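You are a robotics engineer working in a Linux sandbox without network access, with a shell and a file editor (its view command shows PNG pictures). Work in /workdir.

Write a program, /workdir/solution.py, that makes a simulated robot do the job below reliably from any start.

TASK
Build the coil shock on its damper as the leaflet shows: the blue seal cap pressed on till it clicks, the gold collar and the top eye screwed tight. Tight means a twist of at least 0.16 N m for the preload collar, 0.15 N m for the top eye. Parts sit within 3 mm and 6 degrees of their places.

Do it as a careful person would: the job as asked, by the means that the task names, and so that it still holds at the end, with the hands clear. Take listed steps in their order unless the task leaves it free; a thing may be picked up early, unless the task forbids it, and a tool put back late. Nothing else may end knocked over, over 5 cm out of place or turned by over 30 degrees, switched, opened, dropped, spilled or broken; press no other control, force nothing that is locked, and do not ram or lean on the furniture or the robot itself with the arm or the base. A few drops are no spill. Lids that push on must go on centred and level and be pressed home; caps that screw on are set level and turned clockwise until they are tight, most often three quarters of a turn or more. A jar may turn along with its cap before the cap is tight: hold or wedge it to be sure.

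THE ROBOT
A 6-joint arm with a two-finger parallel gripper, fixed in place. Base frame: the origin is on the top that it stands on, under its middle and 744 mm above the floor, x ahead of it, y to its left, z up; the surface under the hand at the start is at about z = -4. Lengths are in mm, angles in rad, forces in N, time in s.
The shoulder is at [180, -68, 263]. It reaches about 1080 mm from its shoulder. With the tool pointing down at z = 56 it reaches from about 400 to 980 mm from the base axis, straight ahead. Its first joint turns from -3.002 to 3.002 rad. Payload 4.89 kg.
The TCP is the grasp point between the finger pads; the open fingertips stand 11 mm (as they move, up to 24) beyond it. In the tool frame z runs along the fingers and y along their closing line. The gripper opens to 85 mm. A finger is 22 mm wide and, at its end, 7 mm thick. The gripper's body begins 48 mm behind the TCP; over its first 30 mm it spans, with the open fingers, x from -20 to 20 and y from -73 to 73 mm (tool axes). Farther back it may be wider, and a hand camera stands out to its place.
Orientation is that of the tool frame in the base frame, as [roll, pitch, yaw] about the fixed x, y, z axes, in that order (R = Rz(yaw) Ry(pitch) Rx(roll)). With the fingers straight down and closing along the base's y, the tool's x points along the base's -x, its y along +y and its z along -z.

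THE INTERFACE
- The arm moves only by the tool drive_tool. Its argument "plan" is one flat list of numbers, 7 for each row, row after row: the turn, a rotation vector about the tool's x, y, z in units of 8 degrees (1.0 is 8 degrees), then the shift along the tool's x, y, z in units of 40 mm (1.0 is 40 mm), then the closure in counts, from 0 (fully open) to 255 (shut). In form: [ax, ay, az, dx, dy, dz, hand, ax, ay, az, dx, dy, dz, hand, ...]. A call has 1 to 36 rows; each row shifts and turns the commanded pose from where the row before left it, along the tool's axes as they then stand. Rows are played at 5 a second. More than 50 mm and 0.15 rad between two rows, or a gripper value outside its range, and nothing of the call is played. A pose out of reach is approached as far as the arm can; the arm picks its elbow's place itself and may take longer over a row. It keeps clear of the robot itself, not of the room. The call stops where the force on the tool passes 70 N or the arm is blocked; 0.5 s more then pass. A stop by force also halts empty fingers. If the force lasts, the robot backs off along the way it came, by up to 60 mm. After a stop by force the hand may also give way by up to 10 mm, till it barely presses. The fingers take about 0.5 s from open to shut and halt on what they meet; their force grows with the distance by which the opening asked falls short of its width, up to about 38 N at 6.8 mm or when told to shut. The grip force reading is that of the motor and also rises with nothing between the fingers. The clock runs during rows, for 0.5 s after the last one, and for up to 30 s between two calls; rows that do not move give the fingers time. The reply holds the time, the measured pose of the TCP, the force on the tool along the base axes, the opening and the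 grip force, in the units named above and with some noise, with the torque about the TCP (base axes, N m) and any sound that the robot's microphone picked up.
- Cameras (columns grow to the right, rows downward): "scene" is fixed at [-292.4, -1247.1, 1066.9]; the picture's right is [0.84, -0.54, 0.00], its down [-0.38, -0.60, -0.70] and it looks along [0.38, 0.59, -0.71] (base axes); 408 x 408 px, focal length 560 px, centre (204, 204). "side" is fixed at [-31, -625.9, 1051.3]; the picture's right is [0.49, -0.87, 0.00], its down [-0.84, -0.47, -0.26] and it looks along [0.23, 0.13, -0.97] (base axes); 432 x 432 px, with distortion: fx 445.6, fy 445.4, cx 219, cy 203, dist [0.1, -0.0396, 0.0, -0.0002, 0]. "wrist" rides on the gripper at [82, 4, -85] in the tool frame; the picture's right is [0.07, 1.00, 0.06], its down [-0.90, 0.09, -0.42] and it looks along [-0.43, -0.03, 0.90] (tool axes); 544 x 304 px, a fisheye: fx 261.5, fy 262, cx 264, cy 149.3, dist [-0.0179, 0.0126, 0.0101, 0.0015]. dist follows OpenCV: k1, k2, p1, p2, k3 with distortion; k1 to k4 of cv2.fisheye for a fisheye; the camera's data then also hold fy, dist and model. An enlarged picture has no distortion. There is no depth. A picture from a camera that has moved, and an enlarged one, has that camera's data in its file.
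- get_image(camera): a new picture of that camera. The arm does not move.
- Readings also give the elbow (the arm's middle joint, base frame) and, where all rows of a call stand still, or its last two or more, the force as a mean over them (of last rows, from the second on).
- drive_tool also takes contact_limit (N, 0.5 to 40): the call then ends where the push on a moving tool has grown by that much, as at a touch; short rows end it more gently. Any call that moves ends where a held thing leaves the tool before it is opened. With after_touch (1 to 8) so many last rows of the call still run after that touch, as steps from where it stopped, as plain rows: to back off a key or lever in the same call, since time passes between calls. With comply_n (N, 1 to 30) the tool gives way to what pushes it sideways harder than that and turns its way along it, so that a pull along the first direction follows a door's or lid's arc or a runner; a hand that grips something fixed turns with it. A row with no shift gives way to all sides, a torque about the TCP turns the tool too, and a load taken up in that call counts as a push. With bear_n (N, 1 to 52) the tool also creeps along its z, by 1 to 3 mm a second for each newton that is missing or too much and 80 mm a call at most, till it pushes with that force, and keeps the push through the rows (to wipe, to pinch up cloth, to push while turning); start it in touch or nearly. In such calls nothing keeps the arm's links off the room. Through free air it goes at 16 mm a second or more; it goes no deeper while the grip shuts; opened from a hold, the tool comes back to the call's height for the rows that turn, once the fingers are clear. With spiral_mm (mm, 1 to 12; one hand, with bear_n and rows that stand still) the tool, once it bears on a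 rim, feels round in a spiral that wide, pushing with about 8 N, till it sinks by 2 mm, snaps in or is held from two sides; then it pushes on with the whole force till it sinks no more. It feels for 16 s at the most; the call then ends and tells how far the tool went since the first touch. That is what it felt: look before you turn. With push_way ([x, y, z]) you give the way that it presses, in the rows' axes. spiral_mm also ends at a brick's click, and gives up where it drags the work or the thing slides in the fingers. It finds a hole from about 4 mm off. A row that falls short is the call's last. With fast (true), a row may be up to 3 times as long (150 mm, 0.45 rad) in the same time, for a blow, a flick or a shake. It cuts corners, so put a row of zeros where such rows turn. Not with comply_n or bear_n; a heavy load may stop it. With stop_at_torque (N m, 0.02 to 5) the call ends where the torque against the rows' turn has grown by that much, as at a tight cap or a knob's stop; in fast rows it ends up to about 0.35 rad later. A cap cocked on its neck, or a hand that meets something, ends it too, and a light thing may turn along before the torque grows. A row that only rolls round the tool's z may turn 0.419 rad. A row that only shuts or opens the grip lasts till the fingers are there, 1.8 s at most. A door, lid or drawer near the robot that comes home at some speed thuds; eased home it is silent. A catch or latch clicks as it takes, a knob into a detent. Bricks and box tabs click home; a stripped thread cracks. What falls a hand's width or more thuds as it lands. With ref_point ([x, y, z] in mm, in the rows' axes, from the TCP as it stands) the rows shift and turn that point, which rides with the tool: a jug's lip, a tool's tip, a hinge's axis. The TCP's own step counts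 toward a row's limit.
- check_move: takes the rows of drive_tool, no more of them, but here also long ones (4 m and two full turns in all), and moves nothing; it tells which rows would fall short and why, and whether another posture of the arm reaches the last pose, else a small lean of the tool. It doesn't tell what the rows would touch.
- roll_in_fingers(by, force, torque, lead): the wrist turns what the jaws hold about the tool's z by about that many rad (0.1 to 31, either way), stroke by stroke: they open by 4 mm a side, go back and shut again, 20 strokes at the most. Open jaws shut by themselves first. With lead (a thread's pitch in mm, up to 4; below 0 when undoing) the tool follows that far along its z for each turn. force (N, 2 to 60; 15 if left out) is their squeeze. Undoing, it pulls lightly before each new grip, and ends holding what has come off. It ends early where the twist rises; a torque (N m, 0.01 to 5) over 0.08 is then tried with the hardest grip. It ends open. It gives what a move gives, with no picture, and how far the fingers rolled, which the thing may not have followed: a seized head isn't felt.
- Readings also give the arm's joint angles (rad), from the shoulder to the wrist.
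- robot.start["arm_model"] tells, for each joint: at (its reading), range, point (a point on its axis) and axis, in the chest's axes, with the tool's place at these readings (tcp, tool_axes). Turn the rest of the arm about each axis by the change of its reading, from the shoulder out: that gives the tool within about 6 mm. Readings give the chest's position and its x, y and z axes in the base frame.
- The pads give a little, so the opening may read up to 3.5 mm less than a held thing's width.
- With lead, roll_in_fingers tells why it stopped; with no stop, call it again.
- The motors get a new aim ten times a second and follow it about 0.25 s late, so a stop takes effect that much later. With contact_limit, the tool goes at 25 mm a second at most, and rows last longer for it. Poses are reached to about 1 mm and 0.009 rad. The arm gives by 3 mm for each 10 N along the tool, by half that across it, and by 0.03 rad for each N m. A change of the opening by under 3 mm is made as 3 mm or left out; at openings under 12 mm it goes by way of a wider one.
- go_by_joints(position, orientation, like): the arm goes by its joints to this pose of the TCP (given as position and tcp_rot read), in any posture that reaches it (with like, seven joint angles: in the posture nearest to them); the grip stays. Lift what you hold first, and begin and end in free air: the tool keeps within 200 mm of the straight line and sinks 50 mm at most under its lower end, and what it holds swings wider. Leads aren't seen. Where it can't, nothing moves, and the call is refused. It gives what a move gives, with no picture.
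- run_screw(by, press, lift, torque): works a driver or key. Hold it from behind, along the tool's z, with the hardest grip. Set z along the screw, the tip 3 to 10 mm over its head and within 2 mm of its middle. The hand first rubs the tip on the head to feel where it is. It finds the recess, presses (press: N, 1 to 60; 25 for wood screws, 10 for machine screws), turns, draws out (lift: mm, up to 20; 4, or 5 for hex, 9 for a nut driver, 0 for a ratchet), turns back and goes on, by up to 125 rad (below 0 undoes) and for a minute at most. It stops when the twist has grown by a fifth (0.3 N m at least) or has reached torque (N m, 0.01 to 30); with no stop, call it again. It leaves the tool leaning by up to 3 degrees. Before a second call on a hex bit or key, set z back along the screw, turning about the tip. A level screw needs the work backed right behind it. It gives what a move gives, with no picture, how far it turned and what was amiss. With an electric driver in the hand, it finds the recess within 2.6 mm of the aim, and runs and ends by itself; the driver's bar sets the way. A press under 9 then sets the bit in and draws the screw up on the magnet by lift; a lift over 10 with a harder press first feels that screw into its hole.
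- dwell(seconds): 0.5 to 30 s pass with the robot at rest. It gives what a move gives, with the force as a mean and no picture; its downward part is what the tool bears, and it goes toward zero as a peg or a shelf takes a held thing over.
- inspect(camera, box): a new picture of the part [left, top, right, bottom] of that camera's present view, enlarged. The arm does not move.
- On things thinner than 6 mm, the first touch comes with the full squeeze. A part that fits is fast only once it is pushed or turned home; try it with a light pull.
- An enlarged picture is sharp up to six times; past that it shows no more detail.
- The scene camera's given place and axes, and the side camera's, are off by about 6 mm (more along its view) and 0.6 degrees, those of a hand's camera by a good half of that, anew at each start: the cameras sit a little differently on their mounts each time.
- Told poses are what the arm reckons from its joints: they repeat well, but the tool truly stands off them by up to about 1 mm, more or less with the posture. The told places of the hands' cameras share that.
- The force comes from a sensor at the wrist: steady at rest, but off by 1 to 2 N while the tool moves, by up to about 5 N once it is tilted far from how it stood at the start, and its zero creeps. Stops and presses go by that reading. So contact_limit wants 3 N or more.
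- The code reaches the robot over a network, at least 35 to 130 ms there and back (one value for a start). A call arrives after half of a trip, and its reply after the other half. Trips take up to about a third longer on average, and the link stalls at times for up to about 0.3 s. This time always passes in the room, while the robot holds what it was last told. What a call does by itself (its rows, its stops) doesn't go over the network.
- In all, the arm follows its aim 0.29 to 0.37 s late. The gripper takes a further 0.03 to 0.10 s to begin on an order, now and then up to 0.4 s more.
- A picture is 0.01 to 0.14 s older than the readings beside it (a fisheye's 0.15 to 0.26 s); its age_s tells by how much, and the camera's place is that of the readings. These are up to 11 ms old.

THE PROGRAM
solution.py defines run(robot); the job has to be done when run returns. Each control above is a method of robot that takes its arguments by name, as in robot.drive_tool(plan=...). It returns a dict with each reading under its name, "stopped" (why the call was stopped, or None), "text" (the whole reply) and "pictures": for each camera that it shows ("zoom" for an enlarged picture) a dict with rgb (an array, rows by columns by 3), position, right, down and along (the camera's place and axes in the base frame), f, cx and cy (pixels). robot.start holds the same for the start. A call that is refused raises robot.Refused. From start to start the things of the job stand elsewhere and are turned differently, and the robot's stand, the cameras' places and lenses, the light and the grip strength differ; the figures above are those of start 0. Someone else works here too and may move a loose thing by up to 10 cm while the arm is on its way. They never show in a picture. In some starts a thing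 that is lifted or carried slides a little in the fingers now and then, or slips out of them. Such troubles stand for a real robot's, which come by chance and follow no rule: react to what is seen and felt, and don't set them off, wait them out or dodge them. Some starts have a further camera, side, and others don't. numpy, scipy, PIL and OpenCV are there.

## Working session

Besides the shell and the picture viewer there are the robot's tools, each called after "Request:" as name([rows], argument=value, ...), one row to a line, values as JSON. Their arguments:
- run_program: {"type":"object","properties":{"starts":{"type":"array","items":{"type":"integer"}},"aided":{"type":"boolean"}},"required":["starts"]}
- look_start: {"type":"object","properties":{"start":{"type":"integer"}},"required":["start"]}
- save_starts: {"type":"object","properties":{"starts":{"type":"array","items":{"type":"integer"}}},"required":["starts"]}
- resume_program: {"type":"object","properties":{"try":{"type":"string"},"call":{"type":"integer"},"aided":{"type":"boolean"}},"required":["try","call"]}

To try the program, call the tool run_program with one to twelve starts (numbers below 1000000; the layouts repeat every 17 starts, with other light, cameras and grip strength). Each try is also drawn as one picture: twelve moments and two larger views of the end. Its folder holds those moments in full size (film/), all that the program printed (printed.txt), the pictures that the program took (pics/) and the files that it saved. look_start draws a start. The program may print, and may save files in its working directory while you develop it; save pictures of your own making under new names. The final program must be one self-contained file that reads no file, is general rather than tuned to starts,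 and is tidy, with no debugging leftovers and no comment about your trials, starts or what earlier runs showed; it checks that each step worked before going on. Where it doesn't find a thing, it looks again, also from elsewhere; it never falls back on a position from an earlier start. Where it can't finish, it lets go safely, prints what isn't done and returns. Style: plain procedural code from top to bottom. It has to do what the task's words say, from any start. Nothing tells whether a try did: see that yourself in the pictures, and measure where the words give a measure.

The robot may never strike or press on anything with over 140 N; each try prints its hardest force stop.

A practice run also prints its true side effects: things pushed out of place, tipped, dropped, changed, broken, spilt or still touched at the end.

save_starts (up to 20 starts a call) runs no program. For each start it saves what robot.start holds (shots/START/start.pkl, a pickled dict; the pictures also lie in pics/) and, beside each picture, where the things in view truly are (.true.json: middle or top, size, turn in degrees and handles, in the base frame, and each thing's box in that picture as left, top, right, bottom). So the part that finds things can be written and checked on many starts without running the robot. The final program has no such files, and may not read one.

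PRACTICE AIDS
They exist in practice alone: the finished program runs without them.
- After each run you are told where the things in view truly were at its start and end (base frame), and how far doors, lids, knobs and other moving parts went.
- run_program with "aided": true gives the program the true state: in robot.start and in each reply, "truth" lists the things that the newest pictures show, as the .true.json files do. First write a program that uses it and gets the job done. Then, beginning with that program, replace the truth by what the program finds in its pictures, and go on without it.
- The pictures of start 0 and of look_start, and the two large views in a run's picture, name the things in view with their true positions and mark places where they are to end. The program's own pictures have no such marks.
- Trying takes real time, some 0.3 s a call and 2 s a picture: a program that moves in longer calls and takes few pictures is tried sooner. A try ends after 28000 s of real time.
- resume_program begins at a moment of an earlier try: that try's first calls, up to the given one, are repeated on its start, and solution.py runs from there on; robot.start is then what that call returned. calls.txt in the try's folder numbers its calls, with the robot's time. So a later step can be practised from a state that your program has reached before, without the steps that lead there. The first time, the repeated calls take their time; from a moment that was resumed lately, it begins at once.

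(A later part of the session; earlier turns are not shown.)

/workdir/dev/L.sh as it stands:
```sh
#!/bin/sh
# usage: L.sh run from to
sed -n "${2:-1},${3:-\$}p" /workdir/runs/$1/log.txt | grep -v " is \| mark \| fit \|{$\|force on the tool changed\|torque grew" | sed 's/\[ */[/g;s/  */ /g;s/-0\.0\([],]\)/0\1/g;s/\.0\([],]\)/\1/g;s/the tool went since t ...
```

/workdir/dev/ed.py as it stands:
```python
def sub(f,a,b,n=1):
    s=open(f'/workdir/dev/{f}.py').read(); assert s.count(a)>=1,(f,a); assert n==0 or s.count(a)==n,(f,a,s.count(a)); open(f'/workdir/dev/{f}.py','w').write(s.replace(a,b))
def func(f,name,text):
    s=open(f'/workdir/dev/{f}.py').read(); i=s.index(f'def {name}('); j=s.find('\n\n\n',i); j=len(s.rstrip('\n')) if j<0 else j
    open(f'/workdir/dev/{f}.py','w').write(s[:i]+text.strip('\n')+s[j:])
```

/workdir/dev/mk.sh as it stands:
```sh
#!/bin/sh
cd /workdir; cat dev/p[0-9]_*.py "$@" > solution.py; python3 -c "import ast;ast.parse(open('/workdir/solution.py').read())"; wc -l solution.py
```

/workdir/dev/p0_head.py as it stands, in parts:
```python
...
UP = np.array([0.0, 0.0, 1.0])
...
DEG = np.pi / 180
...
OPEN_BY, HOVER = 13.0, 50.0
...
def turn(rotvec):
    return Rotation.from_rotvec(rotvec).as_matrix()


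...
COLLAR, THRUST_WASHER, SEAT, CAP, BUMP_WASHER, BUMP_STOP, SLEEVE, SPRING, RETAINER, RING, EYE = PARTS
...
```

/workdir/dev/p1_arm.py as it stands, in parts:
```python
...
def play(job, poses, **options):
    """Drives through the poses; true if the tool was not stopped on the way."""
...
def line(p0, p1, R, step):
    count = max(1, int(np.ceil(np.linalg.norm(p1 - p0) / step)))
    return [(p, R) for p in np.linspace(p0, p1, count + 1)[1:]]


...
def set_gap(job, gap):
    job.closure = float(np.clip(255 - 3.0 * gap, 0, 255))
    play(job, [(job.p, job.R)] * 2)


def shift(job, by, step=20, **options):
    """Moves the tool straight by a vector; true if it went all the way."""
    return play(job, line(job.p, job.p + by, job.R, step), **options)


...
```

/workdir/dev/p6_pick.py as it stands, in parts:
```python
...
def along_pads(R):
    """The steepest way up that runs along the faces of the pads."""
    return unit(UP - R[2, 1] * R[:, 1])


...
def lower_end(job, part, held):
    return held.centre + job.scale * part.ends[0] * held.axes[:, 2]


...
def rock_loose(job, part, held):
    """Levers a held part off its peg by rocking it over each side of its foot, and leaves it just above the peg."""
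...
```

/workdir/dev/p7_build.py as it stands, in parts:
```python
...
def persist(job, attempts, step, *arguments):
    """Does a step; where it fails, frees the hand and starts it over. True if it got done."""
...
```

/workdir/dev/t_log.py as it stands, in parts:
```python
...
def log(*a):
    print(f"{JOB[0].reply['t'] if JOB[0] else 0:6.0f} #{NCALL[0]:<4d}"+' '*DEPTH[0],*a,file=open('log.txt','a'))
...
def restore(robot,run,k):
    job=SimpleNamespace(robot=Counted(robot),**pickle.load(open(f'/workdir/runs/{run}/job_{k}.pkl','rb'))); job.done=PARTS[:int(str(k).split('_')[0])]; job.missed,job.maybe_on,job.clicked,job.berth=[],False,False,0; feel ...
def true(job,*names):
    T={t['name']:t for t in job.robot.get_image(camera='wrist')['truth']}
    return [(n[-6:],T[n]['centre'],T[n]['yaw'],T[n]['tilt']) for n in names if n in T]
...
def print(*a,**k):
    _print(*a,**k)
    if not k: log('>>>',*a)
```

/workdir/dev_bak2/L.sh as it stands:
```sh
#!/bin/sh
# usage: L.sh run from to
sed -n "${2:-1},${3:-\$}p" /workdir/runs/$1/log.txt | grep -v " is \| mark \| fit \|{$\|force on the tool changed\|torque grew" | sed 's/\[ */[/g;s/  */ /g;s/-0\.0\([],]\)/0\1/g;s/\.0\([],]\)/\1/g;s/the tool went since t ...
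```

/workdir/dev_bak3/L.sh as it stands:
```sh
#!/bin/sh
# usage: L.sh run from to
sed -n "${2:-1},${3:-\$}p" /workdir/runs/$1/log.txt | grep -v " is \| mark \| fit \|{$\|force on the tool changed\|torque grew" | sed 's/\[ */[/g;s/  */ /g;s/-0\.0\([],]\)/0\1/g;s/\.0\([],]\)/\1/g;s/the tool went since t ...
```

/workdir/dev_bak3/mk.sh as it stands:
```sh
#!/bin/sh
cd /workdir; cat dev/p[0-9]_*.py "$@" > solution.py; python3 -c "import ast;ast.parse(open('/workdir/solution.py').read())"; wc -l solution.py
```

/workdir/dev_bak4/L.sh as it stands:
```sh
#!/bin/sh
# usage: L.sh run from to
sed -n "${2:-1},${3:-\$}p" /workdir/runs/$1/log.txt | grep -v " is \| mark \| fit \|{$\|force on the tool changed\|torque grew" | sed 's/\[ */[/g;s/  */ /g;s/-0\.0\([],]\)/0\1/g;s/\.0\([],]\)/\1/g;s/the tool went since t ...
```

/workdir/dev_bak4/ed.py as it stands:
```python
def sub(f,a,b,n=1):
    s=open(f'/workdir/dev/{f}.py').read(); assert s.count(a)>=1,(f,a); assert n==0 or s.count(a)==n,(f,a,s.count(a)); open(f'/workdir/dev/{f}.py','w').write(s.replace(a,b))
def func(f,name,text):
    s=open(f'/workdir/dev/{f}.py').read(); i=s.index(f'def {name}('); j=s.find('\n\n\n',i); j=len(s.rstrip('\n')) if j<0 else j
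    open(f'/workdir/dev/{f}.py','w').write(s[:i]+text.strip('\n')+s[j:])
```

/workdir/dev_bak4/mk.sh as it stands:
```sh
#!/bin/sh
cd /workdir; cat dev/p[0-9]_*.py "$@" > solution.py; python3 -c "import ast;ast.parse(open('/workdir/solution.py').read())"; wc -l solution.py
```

```bash
cd /workdir; rm -rf dev_bak4; cp -r dev dev_bak4; W=190 dev/L.sh 044_start109 | awk '/INSTALL 8/,/INSTALL 9/' | grep -v "hover\|sink\|again" | head -60; echo; for r in 040_start92 040_start73; do W=170 dev/L.sh $r | awk '/INSTALL 8/,/INSTALL 9/' | grep "weigh\|examine\|rock\|!" | head -16; echo; done
```

```text
 1099 #779 === INSTALL 8 spring retainer real 1362 cpu 83
 1104 #782 } examine -> <[519.1 -599.6 12.8] ax[0, 0, 1] score=0.89 merit=1.02 f101> TRUE [519, -600, 13] yaw -106.0 tilt 0
 1132 #805 weigh -> 1.05 
 1136 #807 >>> Trouble: the spring retainer left the fingers.
 1137 #808 } free_hand -> None head 4 lean 22 gap 39.4
 1142 #813 } examine -> <[514.7 -603.5 13.4] ax[0, 0, 1] score=0.88 merit=0.99 f103> TRUE [515, -604, 13] yaw -106.0 tilt 1
 1167 #832 weigh -> 1.65 
 1171 #834 >>> Trouble: the spring retainer left the fingers.
 1172 #835 } free_hand -> None head 1 lean 22 gap 39.4
 1177 #840 } examine -> <[512.5 -604.3 13.7] ax[0, 0, 1] score=0.88 merit=0.97 f105> TRUE [513, -605, 14] yaw -107.0 tilt 1
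 1209 #865 weigh -> 1.45 
 1213 #867 >>> Trouble: the spring retainer left the fingers.
 1214 #868 } free_hand -> None head -7 lean 22 gap 39.4
 1219 #873 } examine -> <[509.8 -605.5 14. ] ax[0, 0, 1] score=0.88 merit=0.99 f107> TRUE [510, -606, 14] yaw -106.0 tilt 2
 1239 #887 weigh -> 1.30 
 1243 #889 >>> Trouble: the spring retainer left the fingers.
 1245 #890 } free_hand -> None head 5 lean 22 gap 39.4
 1249 #895 } examine -> <[505.9 -610.3 12.5] ax[0, 0, 1] score=0.87 merit=0.98 f109> TRUE [506, -609, 14] yaw -107.0 tilt 1
 1274 #913 weigh -> 1.20 
 1278 #915 >>> Trouble: the spring retainer left the fingers.
 1279 #916 } free_hand -> None head 0 lean 22 gap 39.4
 1284 #921 } examine -> <[500.7 -611.7 14.5] ax[0, 0, 1] score=0.90 merit=1.01 f111> TRUE [501, -612, 14] yaw -108.0 tilt 4
 1309 #940 weigh -> -0.60 
 1310 #941 >>> Trouble: the spring retainer left the fingers.
 1312 #942 } free_hand -> None head 6 lean 22 gap 39.4
 1315 #946 } examine -> <[500.5 -611.7 14.7] ax[-0.03, 0.1, 0.99] score=0.88 merit=0.98 f113> TRUE [501, -612, 15] yaw -109.0 tilt 6
 1336 #961 weigh -> -0.35 
 1338 #962 } pick_up -> <[-4.4 -0. 20.5] ax[0.37, 0, -0.93]> head -21 lean 15 gap 48.0
 1341 #964 carry_to_rod spring retainer <[-4.4 -0. 20.5] ax[0.37, 0, -0.93]> 0 -> None head -0 lean 21 gap 48.0
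 1341 #965 } sight_held -> <[-4.6 0.1 20.4] ax[0.37, 0, -0.93] score=0.78 f115> head -0 lean 22 gap 48.0
 1341 #966 sight_rod -> True [326.5 -380.7 -10. ]
 1369 #981 bear_down 4 [[[329. -383.8 187.1] ..] [[329. -383.8 187.1] ..]] -> False {'spiral_mm': 2} [328.2 -383.5 184.5] [1.2, -0.5, 1.3] {'went': [-0.9, 0.4, -2.2]}
 1371 #982 } lower_onto_rod -> True landed 1.6 F [1.5, -0.5, 1.6]
 1378 #988 } sight_on_damper -> <[326.7 -380.9 162.2] ax[0.02, -0.01, 1] score=0.81 height=163.64 f118> TRUE [327, -380, 162] yaw -91.0 tilt 2
 1378 #988 === INSTALL 9 rebound ring real 1809 cpu 103

 1244 #840 } examine -> <[518.6 -599.7 14.4] ax[0, 0, 1] score=0.89 merit=1.02 f112> TRUE [519, -600, 13] yaw -105.0 tilt 0
 1275 #865 weigh -> 0.30 
 1285 #873 } examine -> <[515.8 -601.9 14.9] ax[0, 0, 1] score=0.89 merit=1.01 f114> TRUE [516, -602, 14] yaw -103.0 tilt 1
 1308 #889 weigh -> 0.70 
 1315 #893 rock_loose spring retainer <[-3.7 -0. 20.4] ax[0.38, 0, -0.93]> -> None 
 1322 #900 } examine -> <[516.6 -602.7 15.4] ax[0, 0, 1] score=0.89 merit=1.03 f116> TRUE [517, -603, 14] yaw -102.0 tilt 2
 1346 #919 weigh -> 0.95 
 1354 #923 rock_loose spring retainer <[-3.7 0. 20.1] ax[0.37, 0, -0.93]> -> None 
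 1361 #930 } examine -> <[516.7 -602.2 15.8] ax[-0.03, 0.14, 0.99] score=0.90 merit=1.04 f118> TRUE [517, -602, 15] yaw -101.0 tilt 7
 1388 #951 weigh -> -1.25 

 1097 #720 } examine -> <[240.5 -821.7 16.5] ax[0, 0, 1] score=0.91 merit=1.06 f106> TRUE [240, -822, 16] yaw -26.0 tilt 0
 1126 #740 weigh -> 3.65 
 1134 #744 rock_loose spring retainer <[-4.3 -0. 20.1] ax[0.37, 0, -0.93]> -> None 
 1143 #751 } examine -> <[240. -821.9 19. ] ax[0, 0, 1] score=0.91 merit=1.06 f108> TRUE [239, -823, 19] yaw -23.0 tilt 2
 1170 #772 weigh -> 3.80 
 1178 #776 rock_loose spring retainer <[-4.3 0. 21.2] ax[0.37, 0, -0.93]> -> None 
 1185 #783 } examine -> <[240. -822.6 17.4] ax[0, 0, 1] score=0.90 merit=1.04 f110> TRUE [239, -823, 17] yaw -24.0 tilt 2
 1205 #798 weigh -> 2.70 
 1212 #802 rock_loose spring retainer <[-4. -0. 21.1] ax[0.37, 0, -0.93]> -> None 
 1220 #809 } examine -> <[241.2 -823.1 19.8] ax[0.12, -0.09, 0.99] score=0.92 merit=1.06 f112> TRUE [241, -823, 18] yaw -28.0 tilt 8
 1244 #827 weigh -> 1.00 
```

```bash
cd /workdir; grep -h " ! " runs/044_start109/log.txt | grep -v "changed\|grew" | cut -c1-200; echo; grep -c "thud" runs/04[04]_*/log.txt | grep -v ":0"; python3 - <<'EOF'
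import glob,re
for d in sorted(glob.glob('/workdir/runs/044_*')):
    L=open(d+'/log.txt').read()
    print(d[-8:],re.findall(r'\} wring -> (\S+)',L),'eye',re.findall(r'land_eye -> (\w)\w+ landed (\S+)',L),'snap',len(re.findall('! .*snap',L)),'weigh',re.findall(r'weigh +-> (\S+)',L), 'settle',re.findall(r'\} (centre_spring|lower_again|take_off)',L), len(re.findall(r'\} press_home',L)))
EOF
```

```text
   804 #568    ! snap None [ 331.  -387.6  135.2] [0.2, 2.3, 27.9] 14.4
  1136 #807    !  stopped in row 7: the held thing left the tool; the commanded pose is now the measured one [ 525.8 -599.7   38.4] [0.7, 0.5, 3.1] 39.4
  1171 #834    !  stopped in row 7: the held thing left the tool; the commanded pose is now the measured one [ 523.2 -603.3   38.7] [1.2, 1.4, 1.5] 39.8
  1213 #867    !  stopped in row 7: the held thing left the tool; the commanded pose is now the measured one [ 520.3 -606.1   39.3] [1.8, 1.0, 1.5] 39.8
  1243 #889    !  stopped in row 7: the held thing left the tool; the commanded pose is now the measured one [ 517.  -605.8   39.2] [0.0, 1.4, 3.1] 39.4
  1278 #915    !  stopped in row 7: the held thing left the tool; the commanded pose is now the measured one [ 511.8 -610.    39.9] [1.9, 1.3, 3.8] 39.8
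  1310 #941   !  stopped in row 5: the held thing left the tool; the commanded pose is now the measured one [ 503.5 -614.7   90.2] [1.0, 0.6, 1.0] 39.4
  1369 #981    !  stopped in row 2: it sank and bears again, or is held from two sides; the commanded pose i [ 328.2 -383.5  184.5] [1.2, -0.5, 1.3] 47.6

runs/040_start89/log.txt:1
runs/044_start99/log.txt:1
start100 ['0.88', '0.92', '0.32', '0.36'] eye [('T', '-0.5')] snap 1 weigh ['-0.05', '1.00', '0.10'] settle [] 1
start101 ['0.03', '0.85', '0.69', '0.29', '0.33'] eye [('T', '1.3')] snap 1 weigh ['4.35', '4.45', '4.30'] settle [] 1
start102 ['0.50', '0.64', '0.33', '0.32'] eye [('T', '1.2')] snap 1 weigh ['6.50', '0.55', '6.90'] settle [] 1
start103 ['0.01', '0.43', '0.31', '0.71', '0.58', '0.32', '0.32'] eye [('T', '0.3')] snap 1 weigh ['1.15', '1.10', '1.15'] settle [] 1
start104 ['0.63', '0.60', '0.32', '0.32'] eye [('T', '1.6')] snap 1 weigh ['1.15', '3.25', '0.50', '1.00'] settle [] 1
start105 ['0.60', '0.58', '0.34', '0.34'] eye [('T', '0.9')] snap 1 weigh ['-1.75', '-0.35', '-1.65'] settle [] 1
start106 ['0.07', '0.65', '0.70', '0.31', '0.31'] eye [('T', '0.4')] snap 1 weigh ['-0.35', '1.50', '1.10'] settle [] 1
start109 ['0.10', '0.59', '0.50', '0.30', '0.30'] eye [('T', '0.7')] snap 1 weigh ['-3.05', '-2.65', '1.05', '1.65', '1.45', '1.30', '1.20', '-0.60', '-0.35'] settle [] 1
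start110 ['0.45', '0.42', '0.32', '0.31'] eye [('T', '1.1')] snap 1 weigh ['3.45', '1.90', '2.85', '-1.50'] settle [] 1
_start97 ['0.57', '0.50', '0.13', '0.31', '0.33'] eye [('T', '0.2')] snap 1 weigh ['0.35', '-3.80', '2.15'] settle ['centre_spring'] 1
_start98 ['0.03', '0.59', '0.46', '0.30', '0.34'] eye [('T', '-0.0')] snap 1 weigh ['2.65', '3.25', '1.80'] settle ['take_off'] 1
_start99 ['0.55', '0.51', '0.31', '0.32'] eye [('T', '2.5')] snap 1 weigh ['2.15', '-1.35', '1.10'] settle ['take_off'] 1
```

```bash
cd /workdir; cat > /tmp/e.py <<'EOF'
exec(open('/workdir/dev/ed.py').read())
func('p6_pick','rock_loose','''def rock_loose(job, part, held):
    """Takes a deeper grip on a part, levers it off its peg over each side of its foot, and leaves it just above the peg."""
    p, R = job.taken_at
    foot, width = p + R @ lower_end(job, part, held), job.gap
    play(job, line(job.p, p, R, 1.5))
    set_gap(job, width + OPEN_BY)
    shift(job, -4 * along_pads(R), 1, contact_limit=4)
    set_gap(job, width - part.squeeze)
    p, foot = job.p, (foot - job.p) @ job.R
    for side in (1, -1):
        pivot = job.p + job.R @ (foot + [0, side * 0.75 * job.scale * part.radius, 0])
        rolls = [turn(side * a * DEG * np.cross(UP, R[:, 1])) for a in np.linspace(1.5, 10.5, 7)]
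        play(job, [(pivot + roll @ (job.p - pivot), roll @ job.R) for roll in rolls])
    play(job, line(job.p, p + 4 * UP, R, 1))
''')
EOF
python3 /tmp/e.py; cat > dev/t_a.py <<'EOF'
def run(robot):
    job=restore(robot,'044_start109','8'); print(persist(job,8,fetch,RETAINER)); print(true(job,'spring retainer','collar board'))
EOF
dev/mk.sh dev/t_log.py dev/t_a.py
```

```text
1839 solution.py
```

Request:
resume_program(try="044_start109", call=779, aided=true)

```text
start 109: the program ran to its end; ended at 1255 s after 125 calls; force stops 0; side effects: sh retainer is still touched; picture: runs/045_start109/film.png
truly, at the start (base frame, mm): shock damper middle [327.0, -380.0, 87.0], turned -125.0 degrees; thrust washer middle [449.0, -213.0, 14.0], turned -89.0 degrees; spring seat middle [474.0, -118.0, 4.0], turned -11.0 degrees; bump washer middle [375.0, -667.0, 14.0], turned 109.0 degrees; bump stop middle [319.0, -227.0, 9.0], turned -96.0 degrees; dust sleeve middle [334.0, -529.0, 32.0], turned -20.0 degrees; coil spring middle [342.0, -117.0, 42.0], turned -148.0 degrees; spring retainer middle [519.0, -600.0, 13.0], turned -105.0 degrees; rebound ring middle [396.0, -212.0, 4.0], turned -59.0 degrees; preload collar middle [474.0, -653.0, 6.0], turned 114.0 degrees; seal cap middle [343.0, -640.0, 5.0], turned -11.0 degrees; top eye middle [413.0, -582.0, 10.0], turned 72.0 degrees; shock leaflet middle [673.0, -259.0, 123.0], turned -75.0 degrees; spring board middle [369.0, -165.0, 3.0], turned -87.0 degrees; collar board middle [427.0, -585.0, 3.0], turned -65.0 degrees
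truly, at the end (base frame, mm): shock damper middle [327.0, -380.0, 87.0], turned -125.0 degrees; thrust washer middle [326.0, -380.0, 73.0], turned -94.0 degrees; spring seat middle [327.0, -380.0, 79.0], turned 41.0 degrees; bump washer middle [326.0, -380.0, 111.0], turned 56.0 degrees; bump stop middle [327.0, -380.0, 121.0], turned -143.0 degrees; dust sleeve middle [327.0, -380.0, 116.0], turned -4.0 degrees; coil spring middle [328.0, -380.0, 120.0], turned -176.0 degrees; spring retainer middle [522.0, -601.0, 71.0], turned -104.0 degrees; rebound ring middle [397.0, -212.0, 4.0], turned -59.0 degrees; preload collar middle [327.0, -380.0, 67.0], turned -120.0 degrees; seal cap middle [327.0, -380.0, 105.0], turned -20.0 degrees; top eye middle [415.0, -582.0, 10.0], turned 72.0 degrees; collar board middle [429.0, -585.0, 3.0], turned -64.0 degrees; teal club shirt middle [602.0, -840.0, 25.0], its own corners (two of the hem, then the upper outer ends) [[656.0, -804.0, -9.0], [616.0, -860.0, -9.0], [496.0, -850.0, -8.0], [571.0, -806.0, -9.0]], the middle of its top edge [583.0, -822.0, 67.0], 17% lying open; shock leaflet middle [673.0, -259.0, 123.0], turned -75.0 degrees
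Trouble: the spring retainer sat fast on its peg.
Trouble: the spring retainer sat fast on its peg.
Trouble: the spring retainer sat fast on its peg.
True
[('tainer', [522.0, -601.0, 71.0], -104.0, 7), (' board', [429.0, -585.0, 3.0], -64.0, 0)]
```

```bash
cd /workdir; dev/L.sh 045_start109 | grep -v hover; grep " ! " runs/045_start109/log.txt | cut -c1-200
```

```text
 1103 #4 } examine -> <[519. -599.4 12.7] ax[0, 0, 1] score=0.89 merit=1.02 f001> TRUE [519, -600, 13] yaw -106.0 tilt 0
 1129 #25 weigh -> 1.15 
 1140 #32 rock_loose spring retainer <[-4.3 0. 21.1] ax[0.37, -0.01, -0.93]> -> None 
 1140 #32 >>> Trouble: the spring retainer sat fast on its peg.
 1143 #34 } free_hand -> None head 1 lean 22 gap 62.8
 1147 #39 } examine -> <[520.6 -599.8 14.1] ax[0, 0, 1] score=0.89 merit=0.98 f003> TRUE [521, -600, 14] yaw -105.0 tilt 4
 1170 #58 weigh -> 1.25 
 1182 #65 rock_loose spring retainer <[-3.5 0. 20.8] ax[0.37, 0, -0.93]> -> None 
 1182 #65 >>> Trouble: the spring retainer sat fast on its peg.
 1184 #67 } free_hand -> None head -7 lean 22 gap 62.4
 1189 #72 } examine -> <[520.3 -599.9 14.8] ax[0, 0, 1] score=0.90 merit=1.02 f005> TRUE [521, -600, 15] yaw -105.0 tilt 4
 1212 #91 weigh -> 1.20 
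 1224 #98 rock_loose spring retainer <[-4.2 0. 21. ] ax[0.38, 0, -0.93]> -> None 
 1224 #98 >>> Trouble: the spring retainer sat fast on its peg.
 1226 #100 } free_hand -> None head -1 lean 22 gap 62.8
 1231 #105 } examine -> <[521. -600.9 14.5] ax[0.01, -0.11, 0.99] score=0.87 merit=0.97 f007> TRUE [521, -601, 15] yaw -104.0 tilt 7
 1253 #123 weigh -> -0.20 
 1255 #124 } pick_up -> <[-3.9 -0. 20.1] ax[0.37, 0, -0.93]> head -32 lean 28 gap 49.9
 1255 #124 >>> True
 1255 #125 >>> [('tainer', [522, -601, 71], -104, 7), (' board', [429, -585, 3], -64, 0)]
```

```bash
cd /workdir; rm -rf dev_bak4; cp -r dev dev_bak4; dev/mk.sh; cat dev/p4_survey.py; python3 -m pyflakes solution.py 2>&1 | head; awk 'length>125' solution.py | wc -l; grep -n "open(\|pickle\|truth\|import " solution.py; python3 - <<'EOF'
import ast,re
s=open('/workdir/solution.py').read(); t=ast.parse(s)
names=[n.name for n in t.body if isinstance(n,ast.FunctionDef)]+[x.id for n in t.body if isinstance(n,ast.Assign) for tt in n.targets for x in ast.walk(tt) if isinstance(x,ast.Name)]
print([n for n in set(names) if len(re.findall(r'\b'+n+r'\b',s))<2])
for f in ast.walk(t):
    if isinstance(f,ast.FunctionDef):
        used={x.id for x in ast.walk(f) if isinstance(x,ast.Name) and isinstance(x.ctx,ast.Load)}
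        un=[a.arg for a in f.args.args if a.arg not in used]+[x.id for x in ast.walk(f) if isinstance(x,ast.Name) and isinstance(x.ctx,ast.Store) and x.id not in used and x.id!='_']
        if un: print(f.name,un)
EOF
```

```text
1746 solution.py


# ---------------------------------------------------------------- finding the damper and the leaflet

def whiteness(pics):
    """From -1 to 1 for each pixel of the pictures: how much it looks like paper."""
    papers = [cv2.morphologyEx(pic["rgb"].min(2), cv2.MORPH_CLOSE, np.ones((5, 5))) for pic in pics]
    white = max(np.percentile(paper, 98) for paper in papers)
    return [np.float32(np.clip((paper / white - 0.66) * 5, -1, 1)) for paper in papers]


def green_spots(job, pic):
    """Places in a picture that may be the damper's green stand, as (doubt, place)."""
    places = grid(job.arm.base * [1, 1, 0] + (job.table + 12) * UP, 1000, 4)
    hue, saturation, value = cv2.split(cv2.cvtColor(sample(pic, np.float32(pic["rgb"]) / 255, places), cv2.COLOR_RGB2HSV))
    on_paper = sample(pic, whiteness([pic])[0], places) > 0.7
    spots = []
    for least_hue, least_saturation in ((95, 0.16), (65, 0.08)):
        green = np.uint8((hue > least_hue) & (hue < 185) & (saturation > least_saturation) & (value > 0.1))
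        green = cv2.morphologyEx(green, cv2.MORPH_OPEN, np.ones((3, 3)))
        count, labels = cv2.connectedComponents(cv2.morphologyEx(green, cv2.MORPH_CLOSE, np.ones((11, 11))))
        for label in range(1, count):
            blob = labels == label
            (u, v), sides, _ = cv2.minAreaRect(np.argwhere(blob)[:, ::-1])
            border = (cv2.dilate(np.uint8(blob), np.ones((15, 15))) > 0) & ~blob
            doubt = np.abs(np.log(4 * (np.sort(sides) + 1) / [98, 128])).sum() + on_paper[border].mean()
            doubt += max(0, np.median(hue[blob]) - 160) / 20
            if doubt < 1.3:
                spots.append((doubt, places[int(v), int(u)] - 12 * UP))
    return spots


def overview(job, point, headings):
    """Wide pictures from high above a point, or from as near to that as the arm gets."""
    out = (point - job.arm.base) * [1, 1, 0]
    place = point - out + unit(out) * np.clip(np.linalg.norm(out), 420, 700)
    place[2] = job.table + 460
    pics = []
    for heading in headings:
        R = hand_axes(inward(job, point) + heading * DEG, 22 * DEG)
        if go_to(job, place - R @ job.mount["position"], R):
            pics.append(picture(job))
    return pics


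def find_leaflet(job, pics):
    """The middle of the leaflet's lower edge and the way that it leans: a straight step from table to paper."""
    heading, distance, along = np.meshgrid(np.arange(0, 360, 2) * DEG, np.arange(110, 420, 5.0), np.arange(-420, 421, 20.0),
                                           indexing="ij")
    x, y = distance * np.cos(heading) - along * np.sin(heading), distance * np.sin(heading) + along * np.cos(heading)
    places = job.damper + np.stack([x, y, 0 * x], -1)
    votes = [np.select([coloured(pic["rgb"], GREEN), pic["rgb"].max(2) < 50], [1, 0], white).astype(np.float32)
             for pic, white in zip(pics, whiteness(pics))]
    paper = np.clip(sum(sample(pic, vote, places) for pic, vote in zip(pics, votes)), -1, 1)
    step = np.minimum(np.minimum(paper[:, 9:-7], paper[:, 16:] + 1), -np.maximum(paper[:, 7:-9], paper[:, :-16]))
    score = uniform_filter1d(np.maximum(step, 0), int(LEAFLET_WIDTH / 20), mode="constant")
    i, j, _ = np.unravel_index(score.argmax(), score.shape)
    k = (score[i, j] + uniform_filter1d(paper[i, j + 9:j + 12].max(0), int(LEAFLET_WIDTH / 20), mode="constant")).argmax()
    return (places[i, j + 8, k, :2], level(heading[i, j, k])[:2]) if score.max() > 0.25 else None


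def measure_damper(job, near):
    """Foot and scale of the damper from pictures taken round it; None if it is not there."""
    pics, rays, scale = [], [], 1.03
    for heading in inward(job, near) + np.array([0, 65, -65, 100, -100, 35, -35]) * DEG:
        R = hand_axes(heading, 60 * DEG)
        if len(pics) == 3 or not go_to(job, near + 190 * UP - 100 * level(heading), R):
            continue
        if job.mount is job.told_mount:
            calibrate_camera(job)
        pic = picture(job, near + 140 * UP, 70)
        guesses = [(near + depth * unit(near + 140 * UP - pic["position"]), np.eye(3)) for depth in range(-30, 31, 10)]
        found = locate([pic], DAMPER, guesses, scale, 24, [3, 3, 3, 0, 0, 0, 0])
        if found.score > 0.5:
            pics.append(pic)
            rays.append(found.centre - pic["position"])
    if len(pics) < 2:
        return None
    rows = np.vstack([np.c_[np.eye(3), -ray] for ray in rays])
    *foot, stretch = np.linalg.lstsq(rows, np.concatenate([pic["position"] for pic in pics]), rcond=None)[0]
    found = fit(pics, DAMPER, np.array(foot), np.eye(3), scale * stretch, [2, 2, 2, 0, 0, 0, 0.02])
    return found if found.score > 0.4 else None


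def find_stand(job, near):
    """Looks down on a place; gives the middle of the stand that is close to it, or None, and the pictures."""
    rise(job, 300)
    pics = overview(job, near, (-60, 0, 60))
    spots = [spot for pic in pics for spot in green_spots(job, pic) if np.linalg.norm(spot[1] - near) < 200]
    return min(spots, key=lambda spot: spot[0])[1] if spots else None, pics


def find_damper(job):
    """Finds the damper and the leaflet, and with the damper the table's height and the work's scale."""
    spots = sorted((spot for pic in job.robot.start["pictures"].values() for spot in green_spots(job, pic)),
                   key=lambda spot: spot[0])
    around = [job.arm.base * [1, 1, 0] + 550 * level(bearing * DEG) for bearing in range(-90, 91, 30)]
    job.posts["unseen"] = [[0, 0, 2000, job.table + 100]]
    for guess in [place for _, place in spots[:5]] + around:
        near, pics = find_stand(job, guess)
        if near is None:
            continue
        mark_damper(job, near)
        job.leaflet = find_leaflet(job, pics) or find_leaflet(job, pics + overview(job, near, (120, -120)))
        found = job.leaflet and measure_damper(job, near)
        if found:
            job.scale, job.table = found.scale, found.centre[2]
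            mark_damper(job, found.centre)
            return
    raise Stuck("the damper was not found")
python3.13: No module named pyflakes
0
6:from itertools import product
7:from types import SimpleNamespace
9:import cv2
10:import numpy as np
11:from scipy.ndimage import uniform_filter1d
12:from scipy.spatial.transform import Rotation
[]
```

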